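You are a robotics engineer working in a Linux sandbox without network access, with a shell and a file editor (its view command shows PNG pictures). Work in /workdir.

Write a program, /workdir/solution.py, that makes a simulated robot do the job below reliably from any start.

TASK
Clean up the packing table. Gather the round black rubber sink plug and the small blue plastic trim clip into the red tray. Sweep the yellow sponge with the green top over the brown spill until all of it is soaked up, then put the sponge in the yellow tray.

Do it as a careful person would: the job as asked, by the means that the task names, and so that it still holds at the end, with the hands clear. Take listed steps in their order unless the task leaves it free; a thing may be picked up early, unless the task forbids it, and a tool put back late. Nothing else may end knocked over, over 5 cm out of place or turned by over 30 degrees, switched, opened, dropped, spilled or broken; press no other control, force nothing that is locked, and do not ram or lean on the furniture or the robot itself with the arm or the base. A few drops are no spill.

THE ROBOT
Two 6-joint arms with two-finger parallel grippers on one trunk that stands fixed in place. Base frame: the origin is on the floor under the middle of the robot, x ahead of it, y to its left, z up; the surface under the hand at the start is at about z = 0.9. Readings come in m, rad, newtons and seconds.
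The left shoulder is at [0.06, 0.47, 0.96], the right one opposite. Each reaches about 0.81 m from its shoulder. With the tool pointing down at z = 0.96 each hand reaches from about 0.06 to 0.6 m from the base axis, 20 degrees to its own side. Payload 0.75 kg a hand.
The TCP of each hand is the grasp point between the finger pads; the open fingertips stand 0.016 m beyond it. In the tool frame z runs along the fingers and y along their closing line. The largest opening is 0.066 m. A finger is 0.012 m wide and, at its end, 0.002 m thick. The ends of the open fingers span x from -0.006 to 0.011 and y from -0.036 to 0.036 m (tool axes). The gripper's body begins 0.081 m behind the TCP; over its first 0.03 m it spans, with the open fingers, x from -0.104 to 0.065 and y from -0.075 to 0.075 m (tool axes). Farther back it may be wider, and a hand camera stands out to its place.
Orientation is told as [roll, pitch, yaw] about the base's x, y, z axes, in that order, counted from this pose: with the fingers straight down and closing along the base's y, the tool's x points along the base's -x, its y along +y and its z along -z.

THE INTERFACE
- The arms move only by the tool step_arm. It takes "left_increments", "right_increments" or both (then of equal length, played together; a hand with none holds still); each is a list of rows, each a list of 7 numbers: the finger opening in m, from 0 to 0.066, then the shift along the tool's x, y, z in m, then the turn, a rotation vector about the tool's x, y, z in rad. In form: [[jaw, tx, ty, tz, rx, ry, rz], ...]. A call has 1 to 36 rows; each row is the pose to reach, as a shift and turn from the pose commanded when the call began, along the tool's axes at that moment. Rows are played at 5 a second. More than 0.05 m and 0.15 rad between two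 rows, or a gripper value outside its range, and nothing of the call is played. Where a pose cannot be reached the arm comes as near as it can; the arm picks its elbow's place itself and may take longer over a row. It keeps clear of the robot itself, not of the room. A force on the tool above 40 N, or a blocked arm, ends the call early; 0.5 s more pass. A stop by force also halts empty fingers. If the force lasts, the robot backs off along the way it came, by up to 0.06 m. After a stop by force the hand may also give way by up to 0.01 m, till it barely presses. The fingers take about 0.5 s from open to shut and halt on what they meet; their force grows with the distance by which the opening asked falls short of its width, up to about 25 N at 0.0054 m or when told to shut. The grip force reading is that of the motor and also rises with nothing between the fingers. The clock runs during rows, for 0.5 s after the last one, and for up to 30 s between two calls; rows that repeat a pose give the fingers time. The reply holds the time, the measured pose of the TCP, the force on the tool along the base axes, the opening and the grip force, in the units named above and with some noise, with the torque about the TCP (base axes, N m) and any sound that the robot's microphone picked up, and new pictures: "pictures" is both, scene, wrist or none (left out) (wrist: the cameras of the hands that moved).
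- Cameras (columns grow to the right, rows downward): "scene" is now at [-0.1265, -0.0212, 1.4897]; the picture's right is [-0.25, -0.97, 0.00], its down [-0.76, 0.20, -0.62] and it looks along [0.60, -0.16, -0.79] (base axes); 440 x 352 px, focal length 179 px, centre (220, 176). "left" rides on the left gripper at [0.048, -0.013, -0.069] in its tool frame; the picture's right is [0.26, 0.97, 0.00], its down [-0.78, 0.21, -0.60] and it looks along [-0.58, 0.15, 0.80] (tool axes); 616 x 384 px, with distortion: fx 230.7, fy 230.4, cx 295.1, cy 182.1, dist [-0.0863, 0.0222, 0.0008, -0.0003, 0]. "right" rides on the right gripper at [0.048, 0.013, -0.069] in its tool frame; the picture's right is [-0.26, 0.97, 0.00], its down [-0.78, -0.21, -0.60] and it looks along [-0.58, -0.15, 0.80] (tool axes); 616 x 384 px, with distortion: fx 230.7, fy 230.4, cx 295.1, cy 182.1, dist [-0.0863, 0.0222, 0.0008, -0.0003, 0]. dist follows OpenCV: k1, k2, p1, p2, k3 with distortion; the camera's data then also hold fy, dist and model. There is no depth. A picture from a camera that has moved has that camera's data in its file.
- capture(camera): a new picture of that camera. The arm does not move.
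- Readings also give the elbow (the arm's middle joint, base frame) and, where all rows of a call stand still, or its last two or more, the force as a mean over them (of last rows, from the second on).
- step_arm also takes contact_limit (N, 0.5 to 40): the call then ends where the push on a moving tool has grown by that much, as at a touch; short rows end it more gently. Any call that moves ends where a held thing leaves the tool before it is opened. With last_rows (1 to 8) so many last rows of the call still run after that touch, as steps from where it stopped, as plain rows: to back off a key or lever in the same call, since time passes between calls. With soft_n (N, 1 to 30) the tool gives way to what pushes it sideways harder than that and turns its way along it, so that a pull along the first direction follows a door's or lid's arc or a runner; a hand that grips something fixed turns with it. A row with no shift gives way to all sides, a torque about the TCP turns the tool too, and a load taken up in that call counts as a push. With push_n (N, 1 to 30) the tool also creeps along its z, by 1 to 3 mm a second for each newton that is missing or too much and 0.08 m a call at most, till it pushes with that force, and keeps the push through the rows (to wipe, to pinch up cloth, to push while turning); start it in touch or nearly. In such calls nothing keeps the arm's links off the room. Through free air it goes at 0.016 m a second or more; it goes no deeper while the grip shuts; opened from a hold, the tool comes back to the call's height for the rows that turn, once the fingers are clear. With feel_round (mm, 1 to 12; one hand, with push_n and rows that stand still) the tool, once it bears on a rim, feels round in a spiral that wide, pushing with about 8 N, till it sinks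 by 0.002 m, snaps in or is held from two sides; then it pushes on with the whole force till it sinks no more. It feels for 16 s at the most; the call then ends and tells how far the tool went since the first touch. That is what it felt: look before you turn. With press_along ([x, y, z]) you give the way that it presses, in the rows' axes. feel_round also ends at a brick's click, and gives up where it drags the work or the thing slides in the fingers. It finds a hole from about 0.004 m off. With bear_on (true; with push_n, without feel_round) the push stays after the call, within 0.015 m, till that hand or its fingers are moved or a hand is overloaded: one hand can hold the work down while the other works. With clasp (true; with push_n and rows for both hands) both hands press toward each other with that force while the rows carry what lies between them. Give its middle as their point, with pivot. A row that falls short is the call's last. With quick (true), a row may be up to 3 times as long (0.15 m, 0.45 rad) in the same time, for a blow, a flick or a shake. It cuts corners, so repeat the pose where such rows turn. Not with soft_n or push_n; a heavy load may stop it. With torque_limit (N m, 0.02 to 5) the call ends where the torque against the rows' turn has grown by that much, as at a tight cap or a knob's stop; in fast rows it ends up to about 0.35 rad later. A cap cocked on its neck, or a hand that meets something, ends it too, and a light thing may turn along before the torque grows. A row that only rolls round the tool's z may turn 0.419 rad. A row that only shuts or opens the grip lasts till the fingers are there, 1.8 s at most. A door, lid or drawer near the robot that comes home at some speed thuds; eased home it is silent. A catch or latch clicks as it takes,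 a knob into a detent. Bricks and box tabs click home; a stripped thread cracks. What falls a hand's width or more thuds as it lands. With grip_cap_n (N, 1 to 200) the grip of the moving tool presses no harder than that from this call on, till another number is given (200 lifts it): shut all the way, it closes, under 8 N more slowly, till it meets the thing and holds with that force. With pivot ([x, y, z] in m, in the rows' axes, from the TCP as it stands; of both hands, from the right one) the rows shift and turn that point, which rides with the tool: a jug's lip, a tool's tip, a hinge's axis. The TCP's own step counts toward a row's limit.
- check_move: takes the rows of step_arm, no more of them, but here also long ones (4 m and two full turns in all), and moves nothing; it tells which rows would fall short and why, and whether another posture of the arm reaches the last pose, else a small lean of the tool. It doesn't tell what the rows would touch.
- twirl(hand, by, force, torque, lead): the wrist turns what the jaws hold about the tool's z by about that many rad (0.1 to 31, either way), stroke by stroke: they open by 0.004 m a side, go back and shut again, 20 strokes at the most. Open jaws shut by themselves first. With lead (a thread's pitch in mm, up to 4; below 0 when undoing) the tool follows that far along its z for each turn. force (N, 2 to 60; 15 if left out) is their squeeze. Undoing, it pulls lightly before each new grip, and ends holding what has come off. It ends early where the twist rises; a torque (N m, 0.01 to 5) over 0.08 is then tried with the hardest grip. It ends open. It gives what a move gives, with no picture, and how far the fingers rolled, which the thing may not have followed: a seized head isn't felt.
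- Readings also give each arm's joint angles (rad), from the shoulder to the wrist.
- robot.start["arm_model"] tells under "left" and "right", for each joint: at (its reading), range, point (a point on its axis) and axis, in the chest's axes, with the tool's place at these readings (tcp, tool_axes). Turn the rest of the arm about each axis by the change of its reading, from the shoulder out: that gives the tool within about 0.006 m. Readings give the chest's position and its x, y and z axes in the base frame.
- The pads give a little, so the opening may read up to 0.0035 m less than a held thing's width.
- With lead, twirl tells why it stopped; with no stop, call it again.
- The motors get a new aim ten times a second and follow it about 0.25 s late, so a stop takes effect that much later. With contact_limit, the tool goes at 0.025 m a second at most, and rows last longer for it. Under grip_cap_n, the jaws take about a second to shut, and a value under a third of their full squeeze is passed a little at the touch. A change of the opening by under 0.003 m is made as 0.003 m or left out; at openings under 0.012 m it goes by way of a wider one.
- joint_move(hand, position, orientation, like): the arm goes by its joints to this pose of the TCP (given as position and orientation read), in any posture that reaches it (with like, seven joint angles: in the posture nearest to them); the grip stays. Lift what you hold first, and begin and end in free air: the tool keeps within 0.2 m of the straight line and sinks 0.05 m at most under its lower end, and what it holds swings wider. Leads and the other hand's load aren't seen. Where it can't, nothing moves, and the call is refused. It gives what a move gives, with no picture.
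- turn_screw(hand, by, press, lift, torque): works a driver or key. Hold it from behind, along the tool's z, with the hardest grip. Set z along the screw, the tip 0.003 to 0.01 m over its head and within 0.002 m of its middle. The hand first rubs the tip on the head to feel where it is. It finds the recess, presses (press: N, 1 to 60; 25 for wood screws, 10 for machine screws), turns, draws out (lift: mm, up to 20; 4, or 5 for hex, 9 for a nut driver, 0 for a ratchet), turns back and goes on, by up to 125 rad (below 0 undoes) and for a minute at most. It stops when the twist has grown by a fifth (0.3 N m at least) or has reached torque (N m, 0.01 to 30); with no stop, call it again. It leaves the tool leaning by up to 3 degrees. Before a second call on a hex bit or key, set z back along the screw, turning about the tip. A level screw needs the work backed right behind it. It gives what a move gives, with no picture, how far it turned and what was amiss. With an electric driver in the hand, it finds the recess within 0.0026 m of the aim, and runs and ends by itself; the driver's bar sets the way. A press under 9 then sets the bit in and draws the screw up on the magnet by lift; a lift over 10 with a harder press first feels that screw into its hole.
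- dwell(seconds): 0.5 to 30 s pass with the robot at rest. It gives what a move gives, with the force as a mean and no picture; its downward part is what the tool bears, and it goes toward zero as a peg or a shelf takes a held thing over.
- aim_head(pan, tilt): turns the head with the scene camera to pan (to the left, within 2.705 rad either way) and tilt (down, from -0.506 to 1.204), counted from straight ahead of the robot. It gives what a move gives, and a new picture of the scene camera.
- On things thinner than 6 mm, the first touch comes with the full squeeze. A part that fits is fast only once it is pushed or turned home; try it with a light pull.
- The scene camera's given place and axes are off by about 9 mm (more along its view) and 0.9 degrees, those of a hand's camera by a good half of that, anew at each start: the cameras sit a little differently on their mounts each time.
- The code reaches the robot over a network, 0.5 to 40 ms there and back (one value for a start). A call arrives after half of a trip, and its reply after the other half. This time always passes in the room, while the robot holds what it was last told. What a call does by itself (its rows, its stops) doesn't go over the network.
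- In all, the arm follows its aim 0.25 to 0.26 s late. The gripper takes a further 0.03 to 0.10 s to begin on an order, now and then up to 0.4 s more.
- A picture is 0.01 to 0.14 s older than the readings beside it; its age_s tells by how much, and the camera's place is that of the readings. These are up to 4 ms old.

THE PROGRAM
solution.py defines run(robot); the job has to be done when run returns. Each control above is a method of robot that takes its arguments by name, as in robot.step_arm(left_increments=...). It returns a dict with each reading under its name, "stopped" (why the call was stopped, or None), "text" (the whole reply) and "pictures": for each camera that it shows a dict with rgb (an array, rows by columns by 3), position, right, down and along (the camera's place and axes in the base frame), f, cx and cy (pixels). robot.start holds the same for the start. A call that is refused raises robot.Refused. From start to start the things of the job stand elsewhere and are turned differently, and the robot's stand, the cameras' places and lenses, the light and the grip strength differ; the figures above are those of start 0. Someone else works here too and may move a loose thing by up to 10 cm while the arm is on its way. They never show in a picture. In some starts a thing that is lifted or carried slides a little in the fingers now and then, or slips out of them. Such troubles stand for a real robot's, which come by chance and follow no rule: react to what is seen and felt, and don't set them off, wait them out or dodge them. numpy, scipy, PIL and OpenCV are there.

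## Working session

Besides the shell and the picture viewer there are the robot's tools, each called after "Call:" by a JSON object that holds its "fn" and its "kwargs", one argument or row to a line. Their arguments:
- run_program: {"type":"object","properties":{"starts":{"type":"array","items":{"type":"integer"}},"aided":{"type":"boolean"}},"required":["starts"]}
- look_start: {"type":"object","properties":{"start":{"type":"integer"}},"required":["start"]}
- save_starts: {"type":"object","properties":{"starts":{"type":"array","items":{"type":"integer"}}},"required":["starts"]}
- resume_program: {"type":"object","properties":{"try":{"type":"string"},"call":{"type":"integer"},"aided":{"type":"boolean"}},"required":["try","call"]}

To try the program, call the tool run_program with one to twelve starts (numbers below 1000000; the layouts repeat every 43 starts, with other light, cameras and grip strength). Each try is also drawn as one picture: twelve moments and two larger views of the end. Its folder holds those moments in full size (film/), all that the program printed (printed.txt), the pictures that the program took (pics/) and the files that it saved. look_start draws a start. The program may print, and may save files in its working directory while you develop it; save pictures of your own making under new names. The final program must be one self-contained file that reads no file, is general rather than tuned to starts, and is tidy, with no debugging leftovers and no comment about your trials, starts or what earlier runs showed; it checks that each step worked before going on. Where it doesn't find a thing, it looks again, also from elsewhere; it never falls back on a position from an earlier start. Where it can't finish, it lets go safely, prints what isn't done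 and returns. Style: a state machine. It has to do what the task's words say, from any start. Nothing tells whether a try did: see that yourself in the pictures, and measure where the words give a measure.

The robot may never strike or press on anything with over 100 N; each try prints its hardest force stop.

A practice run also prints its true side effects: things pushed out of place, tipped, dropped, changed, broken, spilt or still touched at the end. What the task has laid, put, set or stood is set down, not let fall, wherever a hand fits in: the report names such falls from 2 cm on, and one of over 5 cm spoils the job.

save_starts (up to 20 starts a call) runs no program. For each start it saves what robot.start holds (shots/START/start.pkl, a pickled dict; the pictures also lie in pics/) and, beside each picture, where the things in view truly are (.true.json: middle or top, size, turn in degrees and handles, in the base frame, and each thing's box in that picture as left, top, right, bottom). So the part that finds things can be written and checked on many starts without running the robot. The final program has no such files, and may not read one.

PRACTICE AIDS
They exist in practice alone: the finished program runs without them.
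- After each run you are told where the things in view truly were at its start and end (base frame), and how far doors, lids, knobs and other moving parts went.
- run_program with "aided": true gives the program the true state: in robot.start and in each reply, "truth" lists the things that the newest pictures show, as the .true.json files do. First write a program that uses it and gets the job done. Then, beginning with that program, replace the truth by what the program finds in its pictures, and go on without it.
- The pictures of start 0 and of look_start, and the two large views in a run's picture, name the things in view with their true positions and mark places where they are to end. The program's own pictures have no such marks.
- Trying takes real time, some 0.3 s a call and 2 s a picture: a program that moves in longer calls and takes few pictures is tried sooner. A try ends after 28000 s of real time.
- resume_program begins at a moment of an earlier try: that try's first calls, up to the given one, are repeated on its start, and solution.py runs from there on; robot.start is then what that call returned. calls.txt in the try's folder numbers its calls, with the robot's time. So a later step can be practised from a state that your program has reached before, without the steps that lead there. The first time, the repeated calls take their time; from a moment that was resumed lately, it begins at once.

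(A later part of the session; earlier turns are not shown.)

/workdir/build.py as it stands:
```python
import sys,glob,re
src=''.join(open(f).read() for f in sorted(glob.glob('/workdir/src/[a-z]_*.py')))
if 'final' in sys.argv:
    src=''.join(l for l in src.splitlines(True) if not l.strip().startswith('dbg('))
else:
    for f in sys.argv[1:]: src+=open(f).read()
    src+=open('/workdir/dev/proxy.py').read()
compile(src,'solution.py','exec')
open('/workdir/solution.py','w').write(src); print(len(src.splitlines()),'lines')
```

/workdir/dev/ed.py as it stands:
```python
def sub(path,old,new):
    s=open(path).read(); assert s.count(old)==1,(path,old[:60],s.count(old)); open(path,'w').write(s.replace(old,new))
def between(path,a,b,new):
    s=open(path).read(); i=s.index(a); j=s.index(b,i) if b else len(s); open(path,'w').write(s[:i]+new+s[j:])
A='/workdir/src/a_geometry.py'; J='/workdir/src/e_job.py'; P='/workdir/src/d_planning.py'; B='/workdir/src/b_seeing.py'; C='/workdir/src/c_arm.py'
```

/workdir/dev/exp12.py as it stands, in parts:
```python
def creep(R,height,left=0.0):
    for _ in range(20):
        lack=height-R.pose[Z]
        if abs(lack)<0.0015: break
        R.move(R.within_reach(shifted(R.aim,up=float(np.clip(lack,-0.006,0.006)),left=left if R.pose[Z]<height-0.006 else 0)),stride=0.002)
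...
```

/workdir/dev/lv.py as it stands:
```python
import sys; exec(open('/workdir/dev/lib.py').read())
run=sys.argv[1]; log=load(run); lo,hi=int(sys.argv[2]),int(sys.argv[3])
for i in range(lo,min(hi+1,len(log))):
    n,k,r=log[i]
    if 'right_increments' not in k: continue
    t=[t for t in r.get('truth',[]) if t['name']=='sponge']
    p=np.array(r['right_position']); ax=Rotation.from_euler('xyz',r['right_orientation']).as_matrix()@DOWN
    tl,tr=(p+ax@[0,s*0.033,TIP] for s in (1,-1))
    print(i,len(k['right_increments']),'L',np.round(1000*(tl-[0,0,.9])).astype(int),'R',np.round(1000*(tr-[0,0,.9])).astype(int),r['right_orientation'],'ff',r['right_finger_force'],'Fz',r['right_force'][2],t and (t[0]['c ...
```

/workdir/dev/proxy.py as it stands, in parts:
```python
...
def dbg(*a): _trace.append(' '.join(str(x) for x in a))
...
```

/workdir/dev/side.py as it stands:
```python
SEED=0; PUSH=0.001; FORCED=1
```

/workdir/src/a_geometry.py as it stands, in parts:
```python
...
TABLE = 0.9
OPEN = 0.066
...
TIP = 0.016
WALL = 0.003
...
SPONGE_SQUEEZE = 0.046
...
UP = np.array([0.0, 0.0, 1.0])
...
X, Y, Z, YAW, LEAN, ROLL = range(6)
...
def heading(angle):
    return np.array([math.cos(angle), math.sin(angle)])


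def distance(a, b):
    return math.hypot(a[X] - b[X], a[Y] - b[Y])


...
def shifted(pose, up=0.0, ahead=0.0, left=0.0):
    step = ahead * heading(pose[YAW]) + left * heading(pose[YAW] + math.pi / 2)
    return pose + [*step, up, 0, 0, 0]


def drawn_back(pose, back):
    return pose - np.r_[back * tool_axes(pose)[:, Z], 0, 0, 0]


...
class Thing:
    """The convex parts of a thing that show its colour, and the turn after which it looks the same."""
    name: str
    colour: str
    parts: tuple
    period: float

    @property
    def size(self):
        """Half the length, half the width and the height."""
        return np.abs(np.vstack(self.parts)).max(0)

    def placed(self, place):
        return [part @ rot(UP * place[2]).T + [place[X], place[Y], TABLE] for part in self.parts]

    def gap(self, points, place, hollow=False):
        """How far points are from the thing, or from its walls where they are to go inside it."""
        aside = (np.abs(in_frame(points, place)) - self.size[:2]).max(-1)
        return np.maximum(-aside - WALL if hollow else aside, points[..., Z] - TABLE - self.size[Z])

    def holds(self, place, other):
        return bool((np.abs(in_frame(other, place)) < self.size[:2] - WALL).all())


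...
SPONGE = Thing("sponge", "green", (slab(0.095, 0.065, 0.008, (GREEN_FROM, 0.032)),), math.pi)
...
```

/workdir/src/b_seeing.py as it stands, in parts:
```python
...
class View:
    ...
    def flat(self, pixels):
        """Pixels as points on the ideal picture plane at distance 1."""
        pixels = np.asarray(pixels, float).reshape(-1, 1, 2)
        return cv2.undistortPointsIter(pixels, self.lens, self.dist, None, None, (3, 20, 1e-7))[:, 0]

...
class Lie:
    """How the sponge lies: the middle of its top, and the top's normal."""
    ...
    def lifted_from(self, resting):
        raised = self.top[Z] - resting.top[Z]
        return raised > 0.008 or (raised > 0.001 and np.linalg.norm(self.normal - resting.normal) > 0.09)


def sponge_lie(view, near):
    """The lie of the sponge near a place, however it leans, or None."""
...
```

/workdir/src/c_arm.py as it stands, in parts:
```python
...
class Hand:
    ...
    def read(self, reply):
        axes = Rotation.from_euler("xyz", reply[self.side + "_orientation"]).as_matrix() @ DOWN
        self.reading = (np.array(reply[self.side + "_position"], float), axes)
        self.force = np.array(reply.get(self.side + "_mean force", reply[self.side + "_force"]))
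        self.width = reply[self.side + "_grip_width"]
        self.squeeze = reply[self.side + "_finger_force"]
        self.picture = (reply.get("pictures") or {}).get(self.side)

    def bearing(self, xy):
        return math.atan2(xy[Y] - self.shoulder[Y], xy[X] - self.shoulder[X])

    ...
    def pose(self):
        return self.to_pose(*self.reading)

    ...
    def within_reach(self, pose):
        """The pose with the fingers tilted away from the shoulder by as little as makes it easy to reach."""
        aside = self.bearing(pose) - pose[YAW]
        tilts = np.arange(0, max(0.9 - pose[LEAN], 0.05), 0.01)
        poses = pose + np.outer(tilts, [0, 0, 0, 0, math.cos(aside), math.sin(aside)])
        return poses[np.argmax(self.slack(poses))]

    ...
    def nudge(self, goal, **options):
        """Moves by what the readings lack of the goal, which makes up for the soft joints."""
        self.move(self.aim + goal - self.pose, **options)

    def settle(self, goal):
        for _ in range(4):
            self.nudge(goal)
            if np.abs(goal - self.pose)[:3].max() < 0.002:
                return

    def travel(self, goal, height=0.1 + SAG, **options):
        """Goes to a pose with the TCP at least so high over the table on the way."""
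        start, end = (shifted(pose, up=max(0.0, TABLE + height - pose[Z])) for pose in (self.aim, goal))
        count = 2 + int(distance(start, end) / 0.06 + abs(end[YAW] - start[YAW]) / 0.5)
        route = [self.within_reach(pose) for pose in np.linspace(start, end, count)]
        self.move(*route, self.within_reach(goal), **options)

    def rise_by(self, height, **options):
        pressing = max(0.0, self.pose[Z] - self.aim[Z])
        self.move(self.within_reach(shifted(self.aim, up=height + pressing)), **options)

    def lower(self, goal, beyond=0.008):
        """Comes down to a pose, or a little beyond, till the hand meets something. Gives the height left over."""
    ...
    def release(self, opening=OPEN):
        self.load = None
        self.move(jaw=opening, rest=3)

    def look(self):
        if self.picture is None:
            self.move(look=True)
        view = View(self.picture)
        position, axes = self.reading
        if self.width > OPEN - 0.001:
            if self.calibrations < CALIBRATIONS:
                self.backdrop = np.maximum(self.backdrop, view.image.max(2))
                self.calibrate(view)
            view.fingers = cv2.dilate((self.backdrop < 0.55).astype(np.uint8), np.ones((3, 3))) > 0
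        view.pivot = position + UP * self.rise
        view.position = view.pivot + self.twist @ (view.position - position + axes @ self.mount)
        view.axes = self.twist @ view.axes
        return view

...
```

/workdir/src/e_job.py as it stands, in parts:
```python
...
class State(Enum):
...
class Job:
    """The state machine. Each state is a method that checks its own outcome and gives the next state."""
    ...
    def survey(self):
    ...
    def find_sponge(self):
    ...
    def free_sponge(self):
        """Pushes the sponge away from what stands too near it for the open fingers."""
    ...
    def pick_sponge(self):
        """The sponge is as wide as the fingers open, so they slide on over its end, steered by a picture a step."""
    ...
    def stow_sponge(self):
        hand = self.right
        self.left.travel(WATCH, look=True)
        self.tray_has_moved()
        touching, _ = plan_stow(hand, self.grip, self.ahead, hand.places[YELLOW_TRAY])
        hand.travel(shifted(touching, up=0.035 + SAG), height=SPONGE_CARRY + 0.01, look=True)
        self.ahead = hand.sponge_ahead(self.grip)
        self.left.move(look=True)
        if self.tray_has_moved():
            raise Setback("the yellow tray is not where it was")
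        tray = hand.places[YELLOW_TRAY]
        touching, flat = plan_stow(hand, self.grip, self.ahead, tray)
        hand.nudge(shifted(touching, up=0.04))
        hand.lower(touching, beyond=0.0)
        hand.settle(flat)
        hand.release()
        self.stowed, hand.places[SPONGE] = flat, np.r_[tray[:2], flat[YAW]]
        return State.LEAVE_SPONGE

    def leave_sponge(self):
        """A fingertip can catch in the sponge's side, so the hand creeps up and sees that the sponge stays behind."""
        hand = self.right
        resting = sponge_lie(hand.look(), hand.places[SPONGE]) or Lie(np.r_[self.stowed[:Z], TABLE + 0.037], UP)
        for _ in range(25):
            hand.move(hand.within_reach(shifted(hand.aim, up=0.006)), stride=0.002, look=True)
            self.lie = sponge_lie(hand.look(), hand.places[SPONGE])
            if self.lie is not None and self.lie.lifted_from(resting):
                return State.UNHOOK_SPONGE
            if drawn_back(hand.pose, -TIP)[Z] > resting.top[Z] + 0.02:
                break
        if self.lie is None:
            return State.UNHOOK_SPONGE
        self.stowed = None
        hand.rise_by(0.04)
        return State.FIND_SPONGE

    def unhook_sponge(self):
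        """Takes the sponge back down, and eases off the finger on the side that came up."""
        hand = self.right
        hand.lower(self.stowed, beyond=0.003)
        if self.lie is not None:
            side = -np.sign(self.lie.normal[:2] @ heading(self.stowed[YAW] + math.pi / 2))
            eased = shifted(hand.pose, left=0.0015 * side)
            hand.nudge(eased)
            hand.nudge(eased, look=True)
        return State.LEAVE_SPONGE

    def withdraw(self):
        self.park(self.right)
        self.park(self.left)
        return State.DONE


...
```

```bash
cd /workdir; sed -i "s/print(i,len(k\['right_increments'\]),.*/ref=globals().setdefault('ref',(p.copy(),r['right_orientation'][2])); f=lambda q:np.round(1000*np.r_[in_frame(np.array(q),np.r_[ref[0][:2],ref[1]]),q[2]-0.9],1); print(i,'L',f(tl),'R',f(tr),r['right_orientation'],'Fz',r['right_force'][2],t and (f(t[0]['centre']),t[0]['top_z']),'pic' if r.get('pictures') else '')/" dev/lv.py; grep -n 'STATE\|#' runs/034_start10/trace.txt | grep -A1 'STATE \(LEAVE\|UNHOOK\)' | grep -o 'STATE [A-Z]*\|#[0-9]*' | tr '\n' ' '; echo; python3 dev/lv.py 034_start10 37 128 | tr -s ' '
```

```text
STATE LEAVE #52 STATE UNHOOK #61 STATE LEAVE #69 STATE UNHOOK #72 STATE LEAVE #79 STATE UNHOOK #88 STATE LEAVE #98 STATE UNHOOK #108 STATE LEAVE #118 STATE UNHOOK #128 STATE LEAVE #137 STATE UNHOOK #149 STATE LEAVE #156 STATE UNHOOK #168 STATE LEAVE #177 STATE UNHOOK #190 STATE LEAVE #198 
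37 L [ 4.4 33.3 7.1] R [ 4.8 -32.7 5.9] [0.019, -0.29, 0.366] Fz 0.5 (array([ 7.3, -3.8, 16. ]), 0.932) 
38 L [ 5. 33.1 14.4] R [ 5.2 -32.9 13.3] [0.018, -0.309, 0.364] Fz -0.6 (array([ 7.3, -3.8, 16. ]), 0.932) 
39 L [ 4.3 33.4 16. ] R [ 5. -32.6 14.6] [0.021, -0.316, 0.37] Fz 1.7 (array([ 7.3, -3.8, 17. ]), 0.933) 
40 L [ 4.4 33.3 16. ] R [ 5.1 -32.7 14.6] [0.021, -0.318, 0.37] Fz 1.6 (array([ 7.3, -3.8, 17. ]), 0.933) pic
41 L [ 1.3 31.4 31.2] R [ 1.9 -34.6 30.6] [0.009, -0.295, 0.372] Fz -10.9 (array([ 4.4, -5.9, 32. ]), 0.949) 
43 L [159.4 -15.8 86.5] R [191.4 -73.5 87. ] [-0.009, -0.415, 0.875] Fz -9.3 (array([176.7, -45.1, 86. ]), 1.005) pic
45 L [161.5 -16.6 58.8] R [194. -73.9 57.9] [0.014, -0.333, 0.878] Fz -9.0 (array([179.6, -46.2, 58. ]), 0.975) 
46 L [163. -16.1 54. ] R [195.4 -73.6 53.1] [0.014, -0.333, 0.876] Fz 6.9 (array([180.8, -45.6, 53. ]), 0.971) 
47 L [158.9 -16.4 33.5] R [191.7 -73.7 32.4] [0.017, -0.312, 0.88] Fz 6.6 (array([176.4, -46.1, 33. ]), 0.951) 
48 L [161.4 -15.3 22.9] R [194. -72.7 21.9] [0.016, -0.326, 0.878] Fz 5.3 (array([179. , -44.9, 22. ]), 0.94) 
49 L [161.7 -15.3 19.8] R [194.4 -72.7 18.8] [0.016, -0.328, 0.878] Fz 6.4 (array([179. , -44.9, 20. ]), 0.937) 
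50 L [161.4 -15. 18.3] R [194.1 -72.3 17.3] [0.016, -0.328, 0.879] Fz 7.0 (array([179. , -44.9, 20. ]), 0.936) 
51 L [161. -16.4 16.9] R [193.7 -73.8 16.2] [0.01, -0.325, 0.881] Fz 2.8 (array([179. , -44.9, 20. ]), 0.936) 
52 L [161. -16.4 16.8] R [193.7 -73.8 16.1] [0.01, -0.325, 0.881] Fz 1.7 (array([179. , -44.9, 20. ]), 0.936) pic
53 L [161. -16.2 22. ] R [193.8 -73.4 21.3] [0.011, -0.323, 0.883] Fz -6.1 (array([179. , -44.9, 20. ]), 0.936) pic
54 L [160.7 -16.8 27.8] R [193.6 -74. 27.2] [0.01, -0.321, 0.885] Fz -7.4 (array([179. , -44.9, 21. ]), 0.937) pic
55 L [161.6 -19.3 30.7] R [194.6 -76.5 29.7] [0.016, -0.325, 0.883] Fz -2.1 (array([180.1, -47.5, 21. ]), 0.937) pic
56 L [162.2 -19.7 31.8] R [195.1 -76.9 30.9] [0.014, -0.328, 0.883] Fz 0.4 (array([181.1, -47.9, 20. ]), 0.936) pic
57 L [163.4 -19.7 30.6] R [196.1 -77.1 29.8] [0.012, -0.334, 0.88] Fz -2.4 (array([181.1, -47.9, 20. ]), 0.936) pic
58 L [163.6 -20.9 34.5] R [196.2 -78.3 33.7] [0.012, -0.338, 0.878] Fz -2.4 (array([182. , -48.2, 20. ]), 0.936) pic
59 L [164.5 -21.1 38.5] R [197.1 -78.5 37.8] [0.01, -0.346, 0.88] Fz -8.8 (array([181.6, -49.2, 21. ]), 0.938) pic
60 L [165.4 -22.6 46.8] R [198. -80. 46.4] [0.007, -0.36, 0.88] Fz 1.3 (array([181.3, -50.1, 24. ]), 0.943) pic
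61 L [161.6 -18.8 45.9] R [194.2 -76.2 45.6] [0.005, -0.344, 0.881] Fz -6.2 (array([177. , -47.4, 23. ]), 0.942) 
62 L [161. -15.8 44.3] R [193.8 -73.2 44. ] [0.005, -0.346, 0.883] Fz 6.0 (array([176.7, -45.1, 23. ]), 0.941) 
63 L [159. -15.3 41.4] R [191.7 -72.6 40.6] [0.014, -0.335, 0.881] Fz -3.4 (array([174.9, -44.4, 21. ]), 0.938) 
64 L [160.6 -14.9 32. ] R [193.3 -72.2 30.9] [0.019, -0.328, 0.878] Fz -0.1 (array([175.5, -45.7, 20. ]), 0.936) 
65 L [164. -14.8 28.1] R [196.5 -72.2 27.1] [0.016, -0.335, 0.876] Fz 5.7 (array([177.3, -46.4, 20. ]), 0.936) 
66 L [160. -17.8 15.6] R [192.4 -75.3 15. ] [0.01, -0.314, 0.876] Fz 5.9 (array([177.9, -47.7, 20. ]), 0.936) 
67 L [159.7 -17.7 14.5] R [192.2 -75.2 13.8] [0.011, -0.312, 0.878] Fz 5.2 (array([177.9, -47.7, 20. ]), 0.936) 
68 L [158.4 -16.5 12.9] R [190.9 -73.9 12.2] [0.011, -0.307, 0.878] Fz 5.6 (array([177.3, -46.4, 20. ]), 0.936) pic
69 L [157.5 -16.5 14.6] R [189.9 -74. 13.8] [0.012, -0.302, 0.876] Fz -7.2 (array([176.4, -46.1, 20. ]), 0.936) pic
70 L [157.8 -16.5 21.4] R [190.3 -73.9 20.6] [0.012, -0.302, 0.878] Fz -7.1 (array([176.7, -45.1, 22. ]), 0.94) pic
71 L [156.7 -16.3 24.6] R [189.3 -73.7 23.8] [0.014, -0.298, 0.878] Fz -8.0 (array([176.7, -45.1, 25. ]), 0.945) pic
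72 L [157.7 -16.1 25. ] R [190.2 -73.5 24.1] [0.014, -0.302, 0.878] Fz 0.9 (array([178. , -44.6, 25. ]), 0.946) 
73 L [159. -15.6 24.1] R [191.4 -73.1 23.4] [0.011, -0.309, 0.876] Fz 5.8 (array([179. , -44.9, 24. ]), 0.944) 
74 L [159.4 -15.6 21.8] R [191.9 -73.1 21.1] [0.011, -0.311, 0.877] Fz 6.7 (array([179. , -44.9, 20. ]), 0.936) 
75 L [160. -15.8 18.9] R [192.3 -73.3 18.3] [0.009, -0.312, 0.875] Fz 6.9 (array([179. , -44.9, 20. ]), 0.936) 
76 L [159.7 -15.4 15.3] R [192. -73. 14.7] [0.009, -0.312, 0.875] Fz 5.1 (array([179. , -44.9, 20. ]), 0.936) 
77 L [159.6 -15.5 14.5] R [191.9 -73. 13.9] [0.009, -0.311, 0.875] Fz 6.4 (array([179. , -44.9, 20. ]), 0.936) 
78 L [159.4 -15.7 14.2] R [191.9 -73.2 13.7] [0.008, -0.311, 0.878] Fz 3.2 (array([179. , -44.9, 20. ]), 0.936) pic
79 L [157.9 -16.1 14.1] R [190.3 -73.6 13.4] [0.011, -0.305, 0.877] Fz -4.2 (array([179. , -44.9, 20. ]), 0.936) pic
80 L [157.9 -16.8 20.2] R [190.4 -74.3 19.4] [0.012, -0.302, 0.878] Fz -7.1 (array([179. , -44.9, 20. ]), 0.936) pic
81 L [158.9 -16.9 29. ] R [191.5 -74.3 28.3] [0.01, -0.306, 0.88] Fz -7.5 (array([179. , -44.9, 20. ]), 0.936) pic
82 L [160.5 -17.3 29.1] R [192.8 -74.9 28.5] [0.01, -0.313, 0.873] Fz 4.8 (array([179. , -44.9, 20. ]), 0.936) pic
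83 L [159.3 -17.4 30. ] R [191.6 -75. 29.1] [0.014, -0.307, 0.873] Fz 0.4 (array([179. , -44.9, 20. ]), 0.936) pic
84 L [161. -17.4 33.8] R [193.1 -75. 33. ] [0.012, -0.316, 0.871] Fz 3.6 (array([179.6, -46.2, 20. ]), 0.936) pic
85 L [161.1 -17.8 35.8] R [193.3 -75.4 35.2] [0.009, -0.321, 0.873] Fz -3.7 (array([179.6, -46.2, 20. ]), 0.936) pic
86 L [160.8 -17.5 41.1] R [193. -75.1 40.6] [0.008, -0.325, 0.873] Fz -9.8 (array([179.6, -46.2, 21. ]), 0.938) pic
87 L [162. -18.1 49.8] R [193.8 -75.9 49.8] [0.0, -0.342, 0.869] Fz 5.2 (array([179. , -44.9, 26. ]), 0.948) pic
88 L [159.9 -16.1 49.8] R [192.6 -73.5 49.2] [0.009, -0.342, 0.881] Fz -3.5 (array([177.8, -42.3, 26. ]), 0.948) 
89 L [159.9 -15.5 49.6] R [192.6 -72.8 48.9] [0.012, -0.344, 0.881] Fz 1.1 (array([177.2, -41.1, 26. ]), 0.948) 
90 L [160.2 -15.4 43.7] R [193. -72.6 42.7] [0.016, -0.335, 0.88] Fz -2.6 (array([179.1, -41.8, 23. ]), 0.941) 
91 L [160.4 -15.8 36.6] R [193.1 -73.2 35.6] [0.016, -0.326, 0.878] Fz 4.0 (array([179.7, -43.1, 20. ]), 0.936) 
92 L [163.4 -15.5 26. ] R [196.1 -72.9 25.2] [0.012, -0.333, 0.88] Fz 6.7 (array([181.2, -44.7, 20. ]), 0.936) 
93 L [164.1 -15.7 23.1] R [196.7 -73. 22.5] [0.01, -0.335, 0.88] Fz 8.3 (array([181.2, -44.7, 20. ]), 0.936) 
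94 L [164.1 -15.8 17.9] R [196.8 -73.2 17.3] [0.01, -0.335, 0.88] Fz 7.0 (array([181.2, -44.7, 20. ]), 0.936) 
95 L [164.7 -16. 14.6] R [197.3 -73.3 14. ] [0.009, -0.337, 0.88] Fz 8.1 (array([182.1, -45.1, 20. ]), 0.936) 
96 L [164.2 -16. 12.8] R [196.8 -73.4 12.2] [0.01, -0.335, 0.88] Fz 7.8 (array([182.1, -45.1, 20. ]), 0.936) 
97 L [164. -16. 12.5] R [196.6 -73.3 11.9] [0.01, -0.334, 0.88] Fz 1.3 (array([182.1, -45.1, 20. ]), 0.936) pic
98 L [161.4 -16.1 11.9] R [194.1 -73.4 11. ] [0.014, -0.323, 0.88] Fz -5.5 (array([182.1, -45.1, 20. ]), 0.936) pic
99 L [160.6 -15.6 15.5] R [193.4 -72.9 14.5] [0.017, -0.319, 0.88] Fz -7.3 (array([180.6, -43.4, 21. ]), 0.938) pic
100 L [160.5 -15.5 20.6] R [193.3 -72.8 19.6] [0.017, -0.318, 0.88] Fz -5.9 (array([180.6, -43.4, 20. ]), 0.936) pic
101 L [161.1 -15.1 28.4] R [193.9 -72.4 27.4] [0.017, -0.319, 0.88] Fz -7.3 (array([180.6, -43.4, 20. ]), 0.936) pic
102 L [161.2 -15.5 28.7] R [193.9 -72.8 27.9] [0.014, -0.318, 0.881] Fz -6.5 (array([180.6, -43.4, 20. ]), 0.936) pic
103 L [161.4 -15.6 29.6] R [193.8 -73. 28.6] [0.016, -0.318, 0.875] Fz -2.9 (array([180.6, -43.4, 20. ]), 0.936) pic
104 L [162. -15.7 30.7] R [194.4 -73.2 29.9] [0.012, -0.321, 0.876] Fz -1.5 (array([181.6, -43.8, 20. ]), 0.936) pic
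105 L [163.1 -15.8 36.1] R [195.5 -73.3 35.5] [0.009, -0.332, 0.876] Fz 1.8 (array([181.6, -43.8, 20. ]), 0.936) pic
106 L [162. -15.6 42.4] R [194.4 -73.1 42.1] [0.005, -0.342, 0.878] Fz 4.1 (array([179.7, -43.1, 22. ]), 0.939) pic
107 L [162.2 -15.6 44.9] R [194.6 -73.1 44.6] [0.004, -0.346, 0.878] Fz -5.5 (array([179.7, -43.1, 23. ]), 0.942) pic
108 L [161.8 -15.4 45.4] R [194.2 -72.8 45.1] [0.005, -0.347, 0.878] Fz 4.8 (array([178.8, -42.7, 24. ]), 0.943) 
109 L [160.5 -15.5 45.6] R [192.8 -73.1 44.9] [0.012, -0.342, 0.874] Fz 3.5 (array([177.8, -42.3, 24. ]), 0.943) 
110 L [160.4 -16.6 42.9] R [193.3 -73.8 41.9] [0.016, -0.339, 0.883] Fz 0.5 (array([178.4, -43.6, 22. ]), 0.94) 
111 L [160.9 -17.1 34.7] R [193.8 -74.3 33.7] [0.016, -0.33, 0.883] Fz 3.7 (array([179. , -44.9, 20. ]), 0.936) 
112 L [162.6 -15.9 25.1] R [195.2 -73.3 24.8] [0.005, -0.33, 0.88] Fz 6.9 (array([179.9, -45.3, 20. ]), 0.936) 
113 L [162.2 -16.2 19.8] R [194.6 -73.6 19.5] [0.005, -0.328, 0.878] Fz 6.3 (array([179.9, -45.3, 20. ]), 0.936) 
114 L [163. -15.9 18. ] R [195.5 -73.4 17.7] [0.005, -0.332, 0.878] Fz 6.5 (array([179.9, -45.3, 20. ]), 0.936) 
115 L [163. -15.6 13.9] R [195.3 -73.2 13.6] [0.005, -0.33, 0.876] Fz 6.8 (array([179.9, -45.3, 20. ]), 0.936) 
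116 L [162. -15.4 11.6] R [194.4 -73. 11.1] [0.007, -0.326, 0.876] Fz 7.3 (array([179.9, -45.3, 20. ]), 0.936) 
117 L [161.1 -13.5 11.3] R [193.5 -71. 10.8] [0.007, -0.325, 0.878] Fz 1.8 (array([179.3, -44. , 20. ]), 0.936) pic
118 L [159.4 -13.4 12. ] R [191.8 -70.9 11.4] [0.01, -0.316, 0.876] Fz -5.4 (array([177.8, -42.3, 20. ]), 0.936) pic
119 L [158.4 -13.2 16.3] R [190.9 -70.7 15.5] [0.012, -0.312, 0.876] Fz -5.9 (array([177.8, -42.3, 21. ]), 0.937) pic
120 L [158.5 -13.1 21.6] R [190.9 -70.6 20.9] [0.012, -0.31, 0.876] Fz -6.3 (array([177.8, -42.3, 20. ]), 0.936) pic
121 L [160. -12.8 30.3] R [192.5 -70.3 29.7] [0.01, -0.314, 0.877] Fz -7.0 (array([177.8, -42.3, 20. ]), 0.936) pic
122 L [161.1 -12.6 31.6] R [193.6 -70.1 31. ] [0.009, -0.321, 0.878] Fz 5.3 (array([177.8, -42.3, 20. ]), 0.936) pic
123 L [160.8 -12.5 31.6] R [193.2 -70. 31. ] [0.01, -0.319, 0.876] Fz -5.5 (array([177.8, -42.3, 20. ]), 0.936) pic
124 L [160.2 -12.7 32.3] R [192.6 -70.2 31.7] [0.01, -0.317, 0.876] Fz -7.7 (array([177.8, -42.3, 20. ]), 0.936) pic
125 L [160.3 -12.6 34.3] R [192.4 -70.3 33.5] [0.012, -0.321, 0.869] Fz -3.2 (array([177.8, -42.3, 20. ]), 0.936) pic
126 L [160.5 -13. 41.8] R [192.6 -70.7 41.3] [0.007, -0.33, 0.871] Fz -4.2 (array([176.9, -42. , 21. ]), 0.938) pic
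127 L [161.8 -12.2 49.3] R [193.8 -70. 49.2] [0.002, -0.351, 0.871] Fz 4.2 (array([177.6, -40.1, 26. ]), 0.947) pic
128 L [159.5 -15.7 52.5] R [192. -73.1 51.9] [0.009, -0.342, 0.878] Fz -7.5 (array([174.8, -39. , 20. ]), 0.936) 
```

View /workdir/runs/034_start10/film.png

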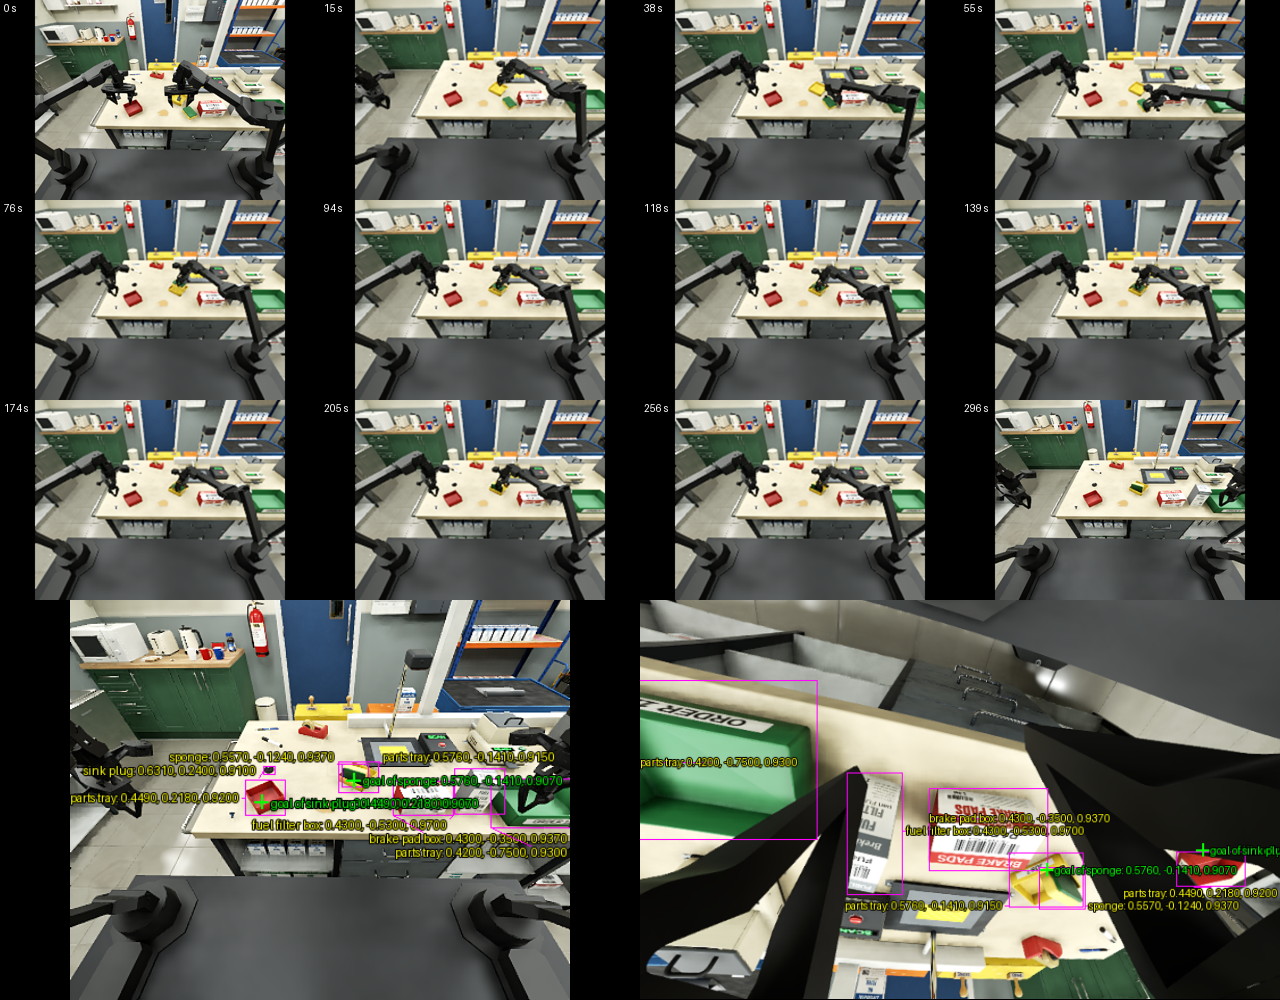

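```bash
cd /workdir; cat > /tmp/e.py <<'EOF'
exec(open('/workdir/dev/ed.py').read())
sub(C,'''    def travel(self, goal''','''    def creep(self, tips):
        """Goes slowly up or down, without the jump of a joint that has stuck, till the fingertips are at this z."""
        way = np.sign(tips - self.tips[Z])
        for _ in range(20):
            if way * (tips - self.tips[Z]) < 0.001:
                return
            self.move(self.within_reach(shifted(self.aim, up=0.005 * way)), stride=0.002)

    def travel(self, goal''')
sub(C,'''    @property
    def aim(self):''','''    @property
    def tips(self):
        return drawn_back(self.pose, -TIP)[:3]

    @property
    def aim(self):''')
between(J,'    def leave_sponge(self):','    def withdraw(self):','''    def leave_sponge(self):
        """A fingertip can catch in the sponge's side, so the hand creeps up and sees that the sponge stays behind."""
        hand = self.right
        resting = sponge_lie(hand.look(), hand.places[SPONGE]) or self.resting
        for above in (0.009, 0.022):
            hand.creep(self.resting.top[Z] + above)
            self.lie = sponge_lie(hand.look(), hand.places[SPONGE])
            if self.lie is not None and self.lie.lifted_from(resting) and self.lie.lifted_from(self.resting):
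                return State.UNHOOK_SPONGE
        self.stowed = None
        hand.rise_by(0.04)
        return State.FIND_SPONGE

    def unhook_sponge(self):
        """The free finger goes over the sponge and holds it down by its top while the caught one draws out."""
        hand = self.right
        caught = -np.sign(self.lie.normal[:2] @ heading(hand.pose[YAW] + math.pi / 2))
        for jaw in np.linspace(OPEN, SPONGE_SQUEEZE, 5)[1:]:
            hand.move(shifted(hand.aim, left=0.0025 * caught), jaw=jaw)
        if hand.squeeze > 1.5:
            hand.lower(self.stowed, beyond=0.0)
        else:
            hand.creep(self.resting.top[Z] - 0.004)
        hand.release()
        return State.LEAVE_SPONGE

''')
sub(J,'''        self.stowed, hand.places[SPONGE] = flat, np.r_[tray[:2], flat[YAW]]
''','''        self.stowed, hand.places[SPONGE] = flat, np.r_[tray[:2], flat[YAW]]
        self.resting = sponge_lie(hand.look(), tray) or Lie(np.r_[tray[:2], TABLE + WALL + SPONGE.size[Z]], UP)
''')
EOF
python3 /tmp/e.py
cat > dev/exp13.py <<'EOF'

def run(robot):
    job=Job(robot); job.goals=[SPONGE]; R=job.right
    rng=np.random.default_rng(int(robot.start['left_position'][0]*1e4)+SEED); s=rng.choice([-1,1])
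    def tru(): return np.array([t['centre']+[t['top_z']] for t in robot.log[-1][2]['truth'] if t['name']=='sponge'][0])
    plain=R.move; last=[None]
    def move(*wp,**k):
        mine=k.get('stride')==0.002
        if mine and job.visits[State.UNHOOK_SPONGE]<FORCED and 0.012>job.resting.top[Z]-R.tips[Z]>0: wp=[shifted(wp[0],left=PUSH*s)]
        plain(*wp,**k)
        if job.stowed is not None:
            v=round(1000*(tru()[3]-0.936)); dbg('    TRUE',tru())
            if v!=last[0]: print(v,end=' ')
            last[0]=v
    R.move=move
    un=job.unhook_sponge
    def unhook(): print('[',end=''); r=un(); print(']',end=' '); return r
    job.unhook_sponge=unhook
    job.run()
EOF
echo "SEED=0; PUSH=0.0012; FORCED=1" > dev/side.py; python3 build.py dev/side.py dev/exp13.py
```

```text
1321 lines
```

Call:
{"fn": "run_program", "kwargs": {
  "starts": [10,53,3,4,6,8,11,12],
  "aided": true
}}

```text
start 10: the program ran to its end; ended at 137 s after 91 calls; force stops 0; side effects: none; picture: runs/035_start10/film.png
truly, at the start (base frame, m): trim clip middle [0.369, 0.324, 0.909], turned -165.0 degrees; parts tray middle [0.449, 0.218, 0.92], turned 36.0 degrees; sink plug middle [0.631, 0.24, 0.91], turned -68.0 degrees; sponge middle [0.409, -0.198, 0.916]; parts tray middle [0.568, -0.135, 0.915], turned -38.0 degrees; brake pad box middle [0.43, -0.35, 0.937], turned -86.0 degrees
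truly, at the end (base frame, m): trim clip middle [0.369, 0.324, 0.909], turned -165.0 degrees; parts tray middle [0.449, 0.218, 0.92], turned 36.0 degrees; sink plug middle [0.631, 0.24, 0.91], turned -68.0 degrees; sponge middle [0.578, -0.144, 0.92]; parts tray middle [0.568, -0.135, 0.915], turned -38.0 degrees; fuel filter box middle [0.43, -0.53, 0.97], turned -98.0 degrees; brake pad box middle [0.43, -0.35, 0.937], turned -86.0 degrees; parts tray middle [0.42, -0.75, 0.93], turned -90.0 degrees
truly, parts that move: top packing table drawer slides from 0 (shut) to 336 (open) mm: 0 at the start, 0 to 0 on the way, 0 at the end; scanner clear key slides from 0 (shut) to 4 (open) mm: -0 at the start, -0 to -0 on the way, -0 at the end; second packing table drawer slides from 0 (shut) to 336 (open) mm: 0 at the start, 0 to 0 on the way, 0 at the end
0 1 2 5 12 13 [12 14 11 4 1 0 1 12 ] 11 10 9 0 The job is done.

start 53: the program ran to its end; ended at 128 s after 80 calls; force stops 0; side effects: none; picture: runs/035_start53/film.png
truly, at the start (base frame, m): trim clip middle [0.369, 0.324, 0.909], turned -165.0 degrees; parts tray middle [0.449, 0.218, 0.92], turned 36.0 degrees; sink plug middle [0.631, 0.24, 0.91], turned -68.0 degrees; sponge middle [0.409, -0.198, 0.916]; parts tray middle [0.568, -0.135, 0.915], turned -38.0 degrees; brake pad box middle [0.43, -0.35, 0.937], turned -86.0 degrees
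truly, at the end (base frame, m): trim clip middle [0.369, 0.324, 0.909], turned -165.0 degrees; parts tray middle [0.449, 0.218, 0.92], turned 36.0 degrees; sink plug middle [0.631, 0.24, 0.91], turned -68.0 degrees; sponge middle [0.593, -0.051, 0.92]; parts tray middle [0.592, -0.052, 0.915], turned -37.0 degrees; fuel filter box middle [0.43, -0.53, 0.97], turned -98.0 degrees; brake pad box middle [0.43, -0.35, 0.937], turned -86.0 degrees; parts tray middle [0.42, -0.75, 0.93], turned -90.0 degrees
truly, parts that move: top packing table drawer slides from 0 (shut) to 336 (open) mm: 0 at the start, 0 to 0 on the way, 0 at the end; second packing table drawer slides from 0 (shut) to 336 (open) mm: 0 at the start, 0 to 0 on the way, 0 at the end
FIND_TRAY: the yellow tray is not where it was
0 The job is done.

start 3: the program ran to its end; ended at 91 s after 56 calls; force stops 0; side effects: none; picture: runs/035_start3/film.png
truly, at the start (base frame, m): trim clip middle [0.403, 0.346, 0.909], turned 179.0 degrees; parts tray middle [0.426, 0.131, 0.92], turned -27.0 degrees; sink plug middle [0.665, 0.199, 0.91], turned -20.0 degrees; sponge middle [0.319, -0.189, 0.916]; parts tray middle [0.617, -0.133, 0.915], turned -152.0 degrees; brake pad box middle [0.38, -0.4, 0.937], turned -86.0 degrees
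truly, at the end (base frame, m): trim clip middle [0.403, 0.346, 0.909], turned 179.0 degrees; parts tray middle [0.426, 0.131, 0.92], turned -27.0 degrees; sink plug middle [0.665, 0.199, 0.91], turned -20.0 degrees; sponge middle [0.618, -0.135, 0.92]; parts tray middle [0.617, -0.133, 0.915], turned -152.0 degrees; fuel filter box middle [0.38, -0.58, 0.97], turned -98.0 degrees; brake pad box middle [0.38, -0.4, 0.937], turned -86.0 degrees; parts tray middle [0.37, -0.8, 0.93], turned -90.0 degrees
truly, parts that move: top packing table drawer slides from 0 (shut) to 336 (open) mm: 0 at the start, 0 to 0 on the way, 0 at the end; second packing table drawer slides from 0 (shut) to 336 (open) mm: 0 at the start, 0 to 0 on the way, 0 at the end; scanner clear key slides from 0 (shut) to 4 (open) mm: -0 at the start, -0 to -0 on the way, -0 at the end
0 1 0 The job is done.

start 4: the program ran to its end; ended at 94 s after 58 calls; force stops 0; side effects: none; picture: runs/035_start4/film.png
truly, at the start (base frame, m): trim clip middle [0.366, 0.077, 0.909], turned -149.0 degrees; parts tray middle [0.538, -0.014, 0.92], turned 8.0 degrees; sink plug middle [0.579, 0.187, 0.91], turned 46.0 degrees; sponge middle [0.353, -0.273, 0.916]; parts tray middle [0.619, -0.206, 0.915], turned -33.0 degrees; brake pad box middle [0.43, -0.45, 0.937], turned -86.0 degrees
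truly, at the end (base frame, m): trim clip middle [0.366, 0.077, 0.909], turned -149.0 degrees; parts tray middle [0.538, -0.014, 0.92], turned 8.0 degrees; sink plug middle [0.579, 0.187, 0.91], turned 46.0 degrees; sponge middle [0.618, -0.205, 0.92]; parts tray middle [0.619, -0.206, 0.915], turned -33.0 degrees; brake pad box middle [0.43, -0.45, 0.937], turned -86.0 degrees; fuel filter box middle [0.43, -0.63, 0.97], turned -98.0 degrees
truly, parts that move: top packing table drawer slides from 0 (shut) to 336 (open) mm: 0 at the start, 0 to 0 on the way, 0 at the end; second packing table drawer slides from 0 (shut) to 336 (open) mm: 0 at the start, 0 to 0 on the way, 0 at the end; scanner clear key slides from 0 (shut) to 4 (open) mm: -0 at the start, -0 to -0 on the way, -0 at the end
0 The job is done.

start 6: the program ran to its end; ended at 88 s after 53 calls; force stops 0; side effects: none; picture: runs/035_start6/film.png
truly, at the start (base frame, m): trim clip middle [0.384, 0.262, 0.909], turned 12.0 degrees; parts tray middle [0.349, 0.16, 0.92], turned 175.0 degrees; sink plug middle [0.578, 0.256, 0.91], turned -68.0 degrees; sponge middle [0.388, -0.161, 0.916]; parts tray middle [0.596, -0.08, 0.915], turned -93.0 degrees; brake pad box middle [0.38, -0.35, 0.937], turned -86.0 degrees
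truly, at the end (base frame, m): trim clip middle [0.384, 0.262, 0.909], turned 12.0 degrees; parts tray middle [0.349, 0.16, 0.92], turned 175.0 degrees; sink plug middle [0.578, 0.256, 0.91], turned -68.0 degrees; sponge middle [0.595, -0.078, 0.92]; parts tray middle [0.596, -0.08, 0.915], turned -93.0 degrees; fuel filter box middle [0.38, -0.53, 0.97], turned -98.0 degrees; brake pad box middle [0.38, -0.35, 0.937], turned -86.0 degrees; parts tray middle [0.37, -0.75, 0.93], turned -90.0 degrees
truly, parts that move: top packing table drawer slides from 0 (shut) to 336 (open) mm: 0 at the start, 0 to 0 on the way, 0 at the end; second packing table drawer slides from 0 (shut) to 336 (open) mm: 0 at the start, 0 to 0 on the way, 0 at the end; scanner clear key slides from 0 (shut) to 4 (open) mm: -0 at the start, -0 to -0 on the way, -0 at the end
0 1 0 The job is done.

start 8: the program ran to its end; ended at 121 s after 75 calls; force stops 0; side effects: none; picture: runs/035_start8/film.png
truly, at the start (base frame, m): trim clip middle [0.497, 0.209, 0.909], turned 7.0 degrees; parts tray middle [0.476, 0.081, 0.92], turned -38.0 degrees; sink plug middle [0.665, 0.185, 0.91], turned 162.0 degrees; sponge middle [0.413, -0.248, 0.916]; parts tray middle [0.596, -0.099, 0.915], turned -81.0 degrees; brake pad box middle [0.43, -0.4, 0.937], turned -86.0 degrees
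truly, at the end (base frame, m): trim clip middle [0.497, 0.209, 0.909], turned 7.0 degrees; parts tray middle [0.476, 0.081, 0.92], turned -38.0 degrees; sink plug middle [0.665, 0.185, 0.91], turned 162.0 degrees; sponge middle [0.595, -0.098, 0.92]; parts tray middle [0.596, -0.099, 0.915], turned -81.0 degrees; fuel filter box middle [0.43, -0.58, 0.97], turned -98.0 degrees; brake pad box middle [0.43, -0.4, 0.937], turned -86.0 degrees; parts tray middle [0.42, -0.8, 0.93], turned -90.0 degrees
truly, parts that move: top packing table drawer slides from 0 (shut) to 336 (open) mm: 0 at the start, 0 to 0 on the way, 0 at the end; second packing table drawer slides from 0 (shut) to 336 (open) mm: 0 at the start, 0 to 0 on the way, 0 at the end
0 The job is done.

start 11: the program ran to its end; ended at 88 s after 54 calls; force stops 0; side effects: none; picture: runs/035_start11/film.png
truly, at the start (base frame, m): trim clip middle [0.481, 0.203, 0.909], turned 24.0 degrees; parts tray middle [0.45, 0.096, 0.92], turned 90.0 degrees; sink plug middle [0.66, 0.209, 0.91], turned -61.0 degrees; sponge middle [0.403, -0.212, 0.916]; parts tray middle [0.553, -0.172, 0.915], turned -75.0 degrees; brake pad box middle [0.43, -0.4, 0.937], turned -86.0 degrees
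truly, at the end (base frame, m): trim clip middle [0.481, 0.203, 0.909], turned 24.0 degrees; parts tray middle [0.45, 0.096, 0.92], turned 90.0 degrees; sink plug middle [0.66, 0.209, 0.91], turned -61.0 degrees; sponge middle [0.553, -0.173, 0.92]; parts tray middle [0.553, -0.172, 0.915], turned -75.0 degrees; fuel filter box middle [0.43, -0.58, 0.97], turned -98.0 degrees; brake pad box middle [0.43, -0.4, 0.937], turned -86.0 degrees; parts tray middle [0.42, -0.8, 0.93], turned -90.0 degrees
truly, parts that move: top packing table drawer slides from 0 (shut) to 336 (open) mm: 0 at the start, 0 to 0 on the way, 0 at the end; second packing table drawer slides from 0 (shut) to 336 (open) mm: 0 at the start, 0 to 0 on the way, 0 at the end
0 1 0 The job is done.

start 12: the program ran to its end; ended at 93 s after 57 calls; force stops 0; side effects: none; picture: runs/035_start12/film.png
truly, at the start (base frame, m): trim clip middle [0.317, 0.248, 0.909], turned 75.0 degrees; parts tray middle [0.392, 0.039, 0.92], turned 125.0 degrees; sink plug middle [0.571, 0.037, 0.91], turned -6.0 degrees; sponge middle [0.368, -0.282, 0.916]; parts tray middle [0.597, -0.106, 0.915], turned 66.0 degrees; brake pad box middle [0.38, -0.45, 0.937], turned -86.0 degrees
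truly, at the end (base frame, m): parts tray middle [0.392, 0.039, 0.92], turned 125.0 degrees; sink plug middle [0.571, 0.037, 0.91], turned -6.0 degrees; sponge middle [0.605, -0.106, 0.92]; parts tray middle [0.597, -0.106, 0.915], turned 66.0 degrees; brake pad box middle [0.38, -0.45, 0.937], turned -86.0 degrees; fuel filter box middle [0.38, -0.63, 0.97], turned -98.0 degrees
truly, parts that move: top packing table drawer slides from 0 (shut) to 336 (open) mm: 0 at the start, 0 to 0 on the way, 0 at the end; second packing table drawer slides from 0 (shut) to 336 (open) mm: 0 at the start, 0 to 0 on the way, 0 at the end
0 1 2 3 0 The job is done.
```

```bash
cd /workdir; cat > /tmp/e.py <<'EOF'
exec(open('/workdir/dev/ed.py').read())
between(J,'    def unhook_sponge(self):','    def withdraw(self):','''    def unhook_sponge(self):
        """The free finger goes over the sponge and holds it down by its top while the caught one draws out."""
        hand = self.right
        caught = -np.sign(self.lie.normal[:2] @ heading(hand.pose[YAW] + math.pi / 2))
        hand.shift_jaw(SPONGE_SQUEEZE, still=caught)
        if hand.squeeze > 1.5:
            hand.lower(self.stowed, beyond=0.0)
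            hand.release()
        else:
            hand.creep(self.resting.top[Z] - 0.003)
            hand.shift_jaw(OPEN, still=-caught)
        return State.LEAVE_SPONGE

''')
sub(C,'''    def look(self):''','''    def shift_jaw(self, opening, still):
        """Changes the opening while the left (1) or the right (-1) finger stays where it is."""
        for jaw in np.linspace(self.jaw, opening, 5)[1:]:
            self.move(shifted(self.aim, left=still * (self.jaw - jaw) / 2), jaw=jaw)

    def look(self):''')
EOF
python3 /tmp/e.py
cat > dev/exp14.py <<'EOF'

def run(robot):
    job=Job(robot); job.survey(); R=job.right; job.goals=['spill',SPONGE]
    rng=np.random.default_rng(int(robot.start['left_position'][0]*1e4)+SEED)
    def tru():
        return np.array([t['centre']+[t['top_z']] for t in robot.log[-1][2]['truth'] if t['name']=='sponge'][0])
    others=np.array([t['centre'][:2] for t in robot.log[-1][2]['truth'] if t['name']!='sponge' and 'spill' not in t['name'] and t['centre'][2]>0.89])
    home=max((R.shoulder[:2]+0.58*heading(a) for a in np.arange(0.7,1.0,0.02)),key=lambda p:min(np.linalg.norm(others-q,axis=1).min() for q in (p,p-0.08*heading(R.bearing(p)))))
    plain=R.move; S={'on':0,'push':0,'last':None}
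    def move(*wp,**k):
        if S['push'] and k.get('stride')==0.002 and job.resting.top[Z]>R.tips[Z]: wp=[shifted(wp[0],left=S['push'])]
        plain(*wp,**k)
        if S['on']:
            v=round(1000*(tru()[3]-0.932)); dbg('    TRUE',tru())
            if S['last'] is None or abs(v-S['last'])>2: print(v,end=' '); S['last']=v
    R.move=move
    for trial in range(10):
        try:
            st=job.find_sponge()
            if st is State.FREE_SPONGE: job.free_sponge(); job.find_sponge()
            job.slide[2]=0.45
            job.pick_sponge()
            g=job.grip
            new=np.r_[home[:2]+rng.uniform(-0.01,0.01,2),g[Z],R.bearing(home)+rng.uniform(-0.5,0.5),g[LEAN:]]
            R.travel(shifted(new,up=0.04),height=0.07); R.nudge(shifted(new,up=0.012)); R.settle(new); R.release()
            R.places[SPONGE]=near=new[[X,Y,YAW]]; job.stowed=new; job.resting=sponge_lie(R.look(),near); t0=tru()
            S.update(on=1,push=PUSH*rng.choice([-1,1]),last=0)
            for k in range(4):
                st=job.leave_sponge(); S['push']=0
                if st is not State.UNHOOK_SPONGE: break
                print('[',end=''); job.unhook_sponge(); print(']',end=' ')
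            S['on']=0
            print('m%d'%(1000*distance(t0,tru())),end=' | ')
        except Setback as e:
            S.update(on=0,push=0); print(trial,'SETBACK',e); R.release(); R.move(shifted(R.aim,ahead=-0.05)); R.rise_by(0.06)
EOF
echo "SEED=0; PUSH=0.0012" > dev/side.py; python3 build.py dev/side.py dev/exp14.py
```

```text
1342 lines
```

Call:
{"fn": "run_program", "kwargs": {
  "starts": [3,10],
  "aided": true
}}

```text
start 3: the program ran to its end; ended at 630 s after 509 calls; force stops 0; side effects: none; picture: runs/036_start3/film.png
truly, at the start (base frame, m): trim clip middle [0.403, 0.346, 0.909], turned 179.0 degrees; parts tray middle [0.426, 0.131, 0.92], turned -27.0 degrees; sink plug middle [0.665, 0.199, 0.91], turned -20.0 degrees; sponge middle [0.319, -0.189, 0.916]; parts tray middle [0.617, -0.133, 0.915], turned -152.0 degrees; brake pad box middle [0.38, -0.4, 0.937], turned -86.0 degrees
truly, at the end (base frame, m): trim clip middle [0.403, 0.346, 0.909], turned 179.0 degrees; parts tray middle [0.426, 0.131, 0.92], turned -27.0 degrees; sink plug middle [0.665, 0.199, 0.91], turned -20.0 degrees; sponge middle [0.458, -0.061, 0.916]; parts tray middle [0.617, -0.133, 0.915], turned -152.0 degrees; brake pad box middle [0.38, -0.4, 0.937], turned -86.0 degrees; top packing table drawer middle [0.424, -0.355, 0.72], slid to 0.0 (shut 0.0, open 0.336)
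truly, parts that move: top packing table drawer slides from 0 (shut) to 336 (open) mm: 0 at the start, 0 to 0 on the way, 0 at the end; second packing table drawer slides from 0 (shut) to 336 (open) mm: 0 at the start, 0 to 0 on the way, 0 at the end
3 8 [5 0 ] m12 | 3 0 m4 | m6 | m5 | m8 | 3 0 m1 | 3 0 m7 | m7 | 3 8 [0 ] m7 | 6 10 19 25 0 9 [0 ] m12 |

start 10: the program ran to its end; ended at 524 s after 429 calls; force stops 2, the hardest at 40 N; side effects: none; picture: runs/036_start10/film.png
truly, at the start (base frame, m): trim clip middle [0.369, 0.324, 0.909], turned -165.0 degrees; parts tray middle [0.449, 0.218, 0.92], turned 36.0 degrees; sink plug middle [0.631, 0.24, 0.91], turned -68.0 degrees; sponge middle [0.409, -0.198, 0.916]; parts tray middle [0.568, -0.135, 0.915], turned -38.0 degrees; brake pad box middle [0.43, -0.35, 0.937], turned -86.0 degrees
truly, at the end (base frame, m): trim clip middle [0.369, 0.324, 0.909], turned -165.0 degrees; parts tray middle [0.449, 0.218, 0.92], turned 36.0 degrees; sink plug middle [0.631, 0.24, 0.91], turned -68.0 degrees; sponge middle [0.4, 0.014, 0.916]; parts tray middle [0.568, -0.135, 0.915], turned -38.0 degrees; brake pad box middle [0.43, -0.35, 0.937], turned -86.0 degrees; top packing table drawer middle [0.474, -0.305, 0.72], slid to 0.0 (shut 0.0, open 0.336)
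truly, parts that move: top packing table drawer slides from 0 (shut) to 336 (open) mm: 0 at the start, 0 to 0 on the way, 0 at the end; scanner clear key slides from 0 (shut) to 4 (open) mm: -0 at the start, -0 to -0 on the way, -0 at the end; second packing table drawer slides from 0 (shut) to 336 (open) mm: 0 at the start, 0 to 0 on the way, 0 at the end
m5 | 3 8 [0 ] m4 | 2 SETBACK the right arm was stopped on its way
m5 | m2 | 5 SETBACK the right arm was stopped on its way
3 0 m5 | 3 0 m7 | 4 0 m10 | m8 |
```

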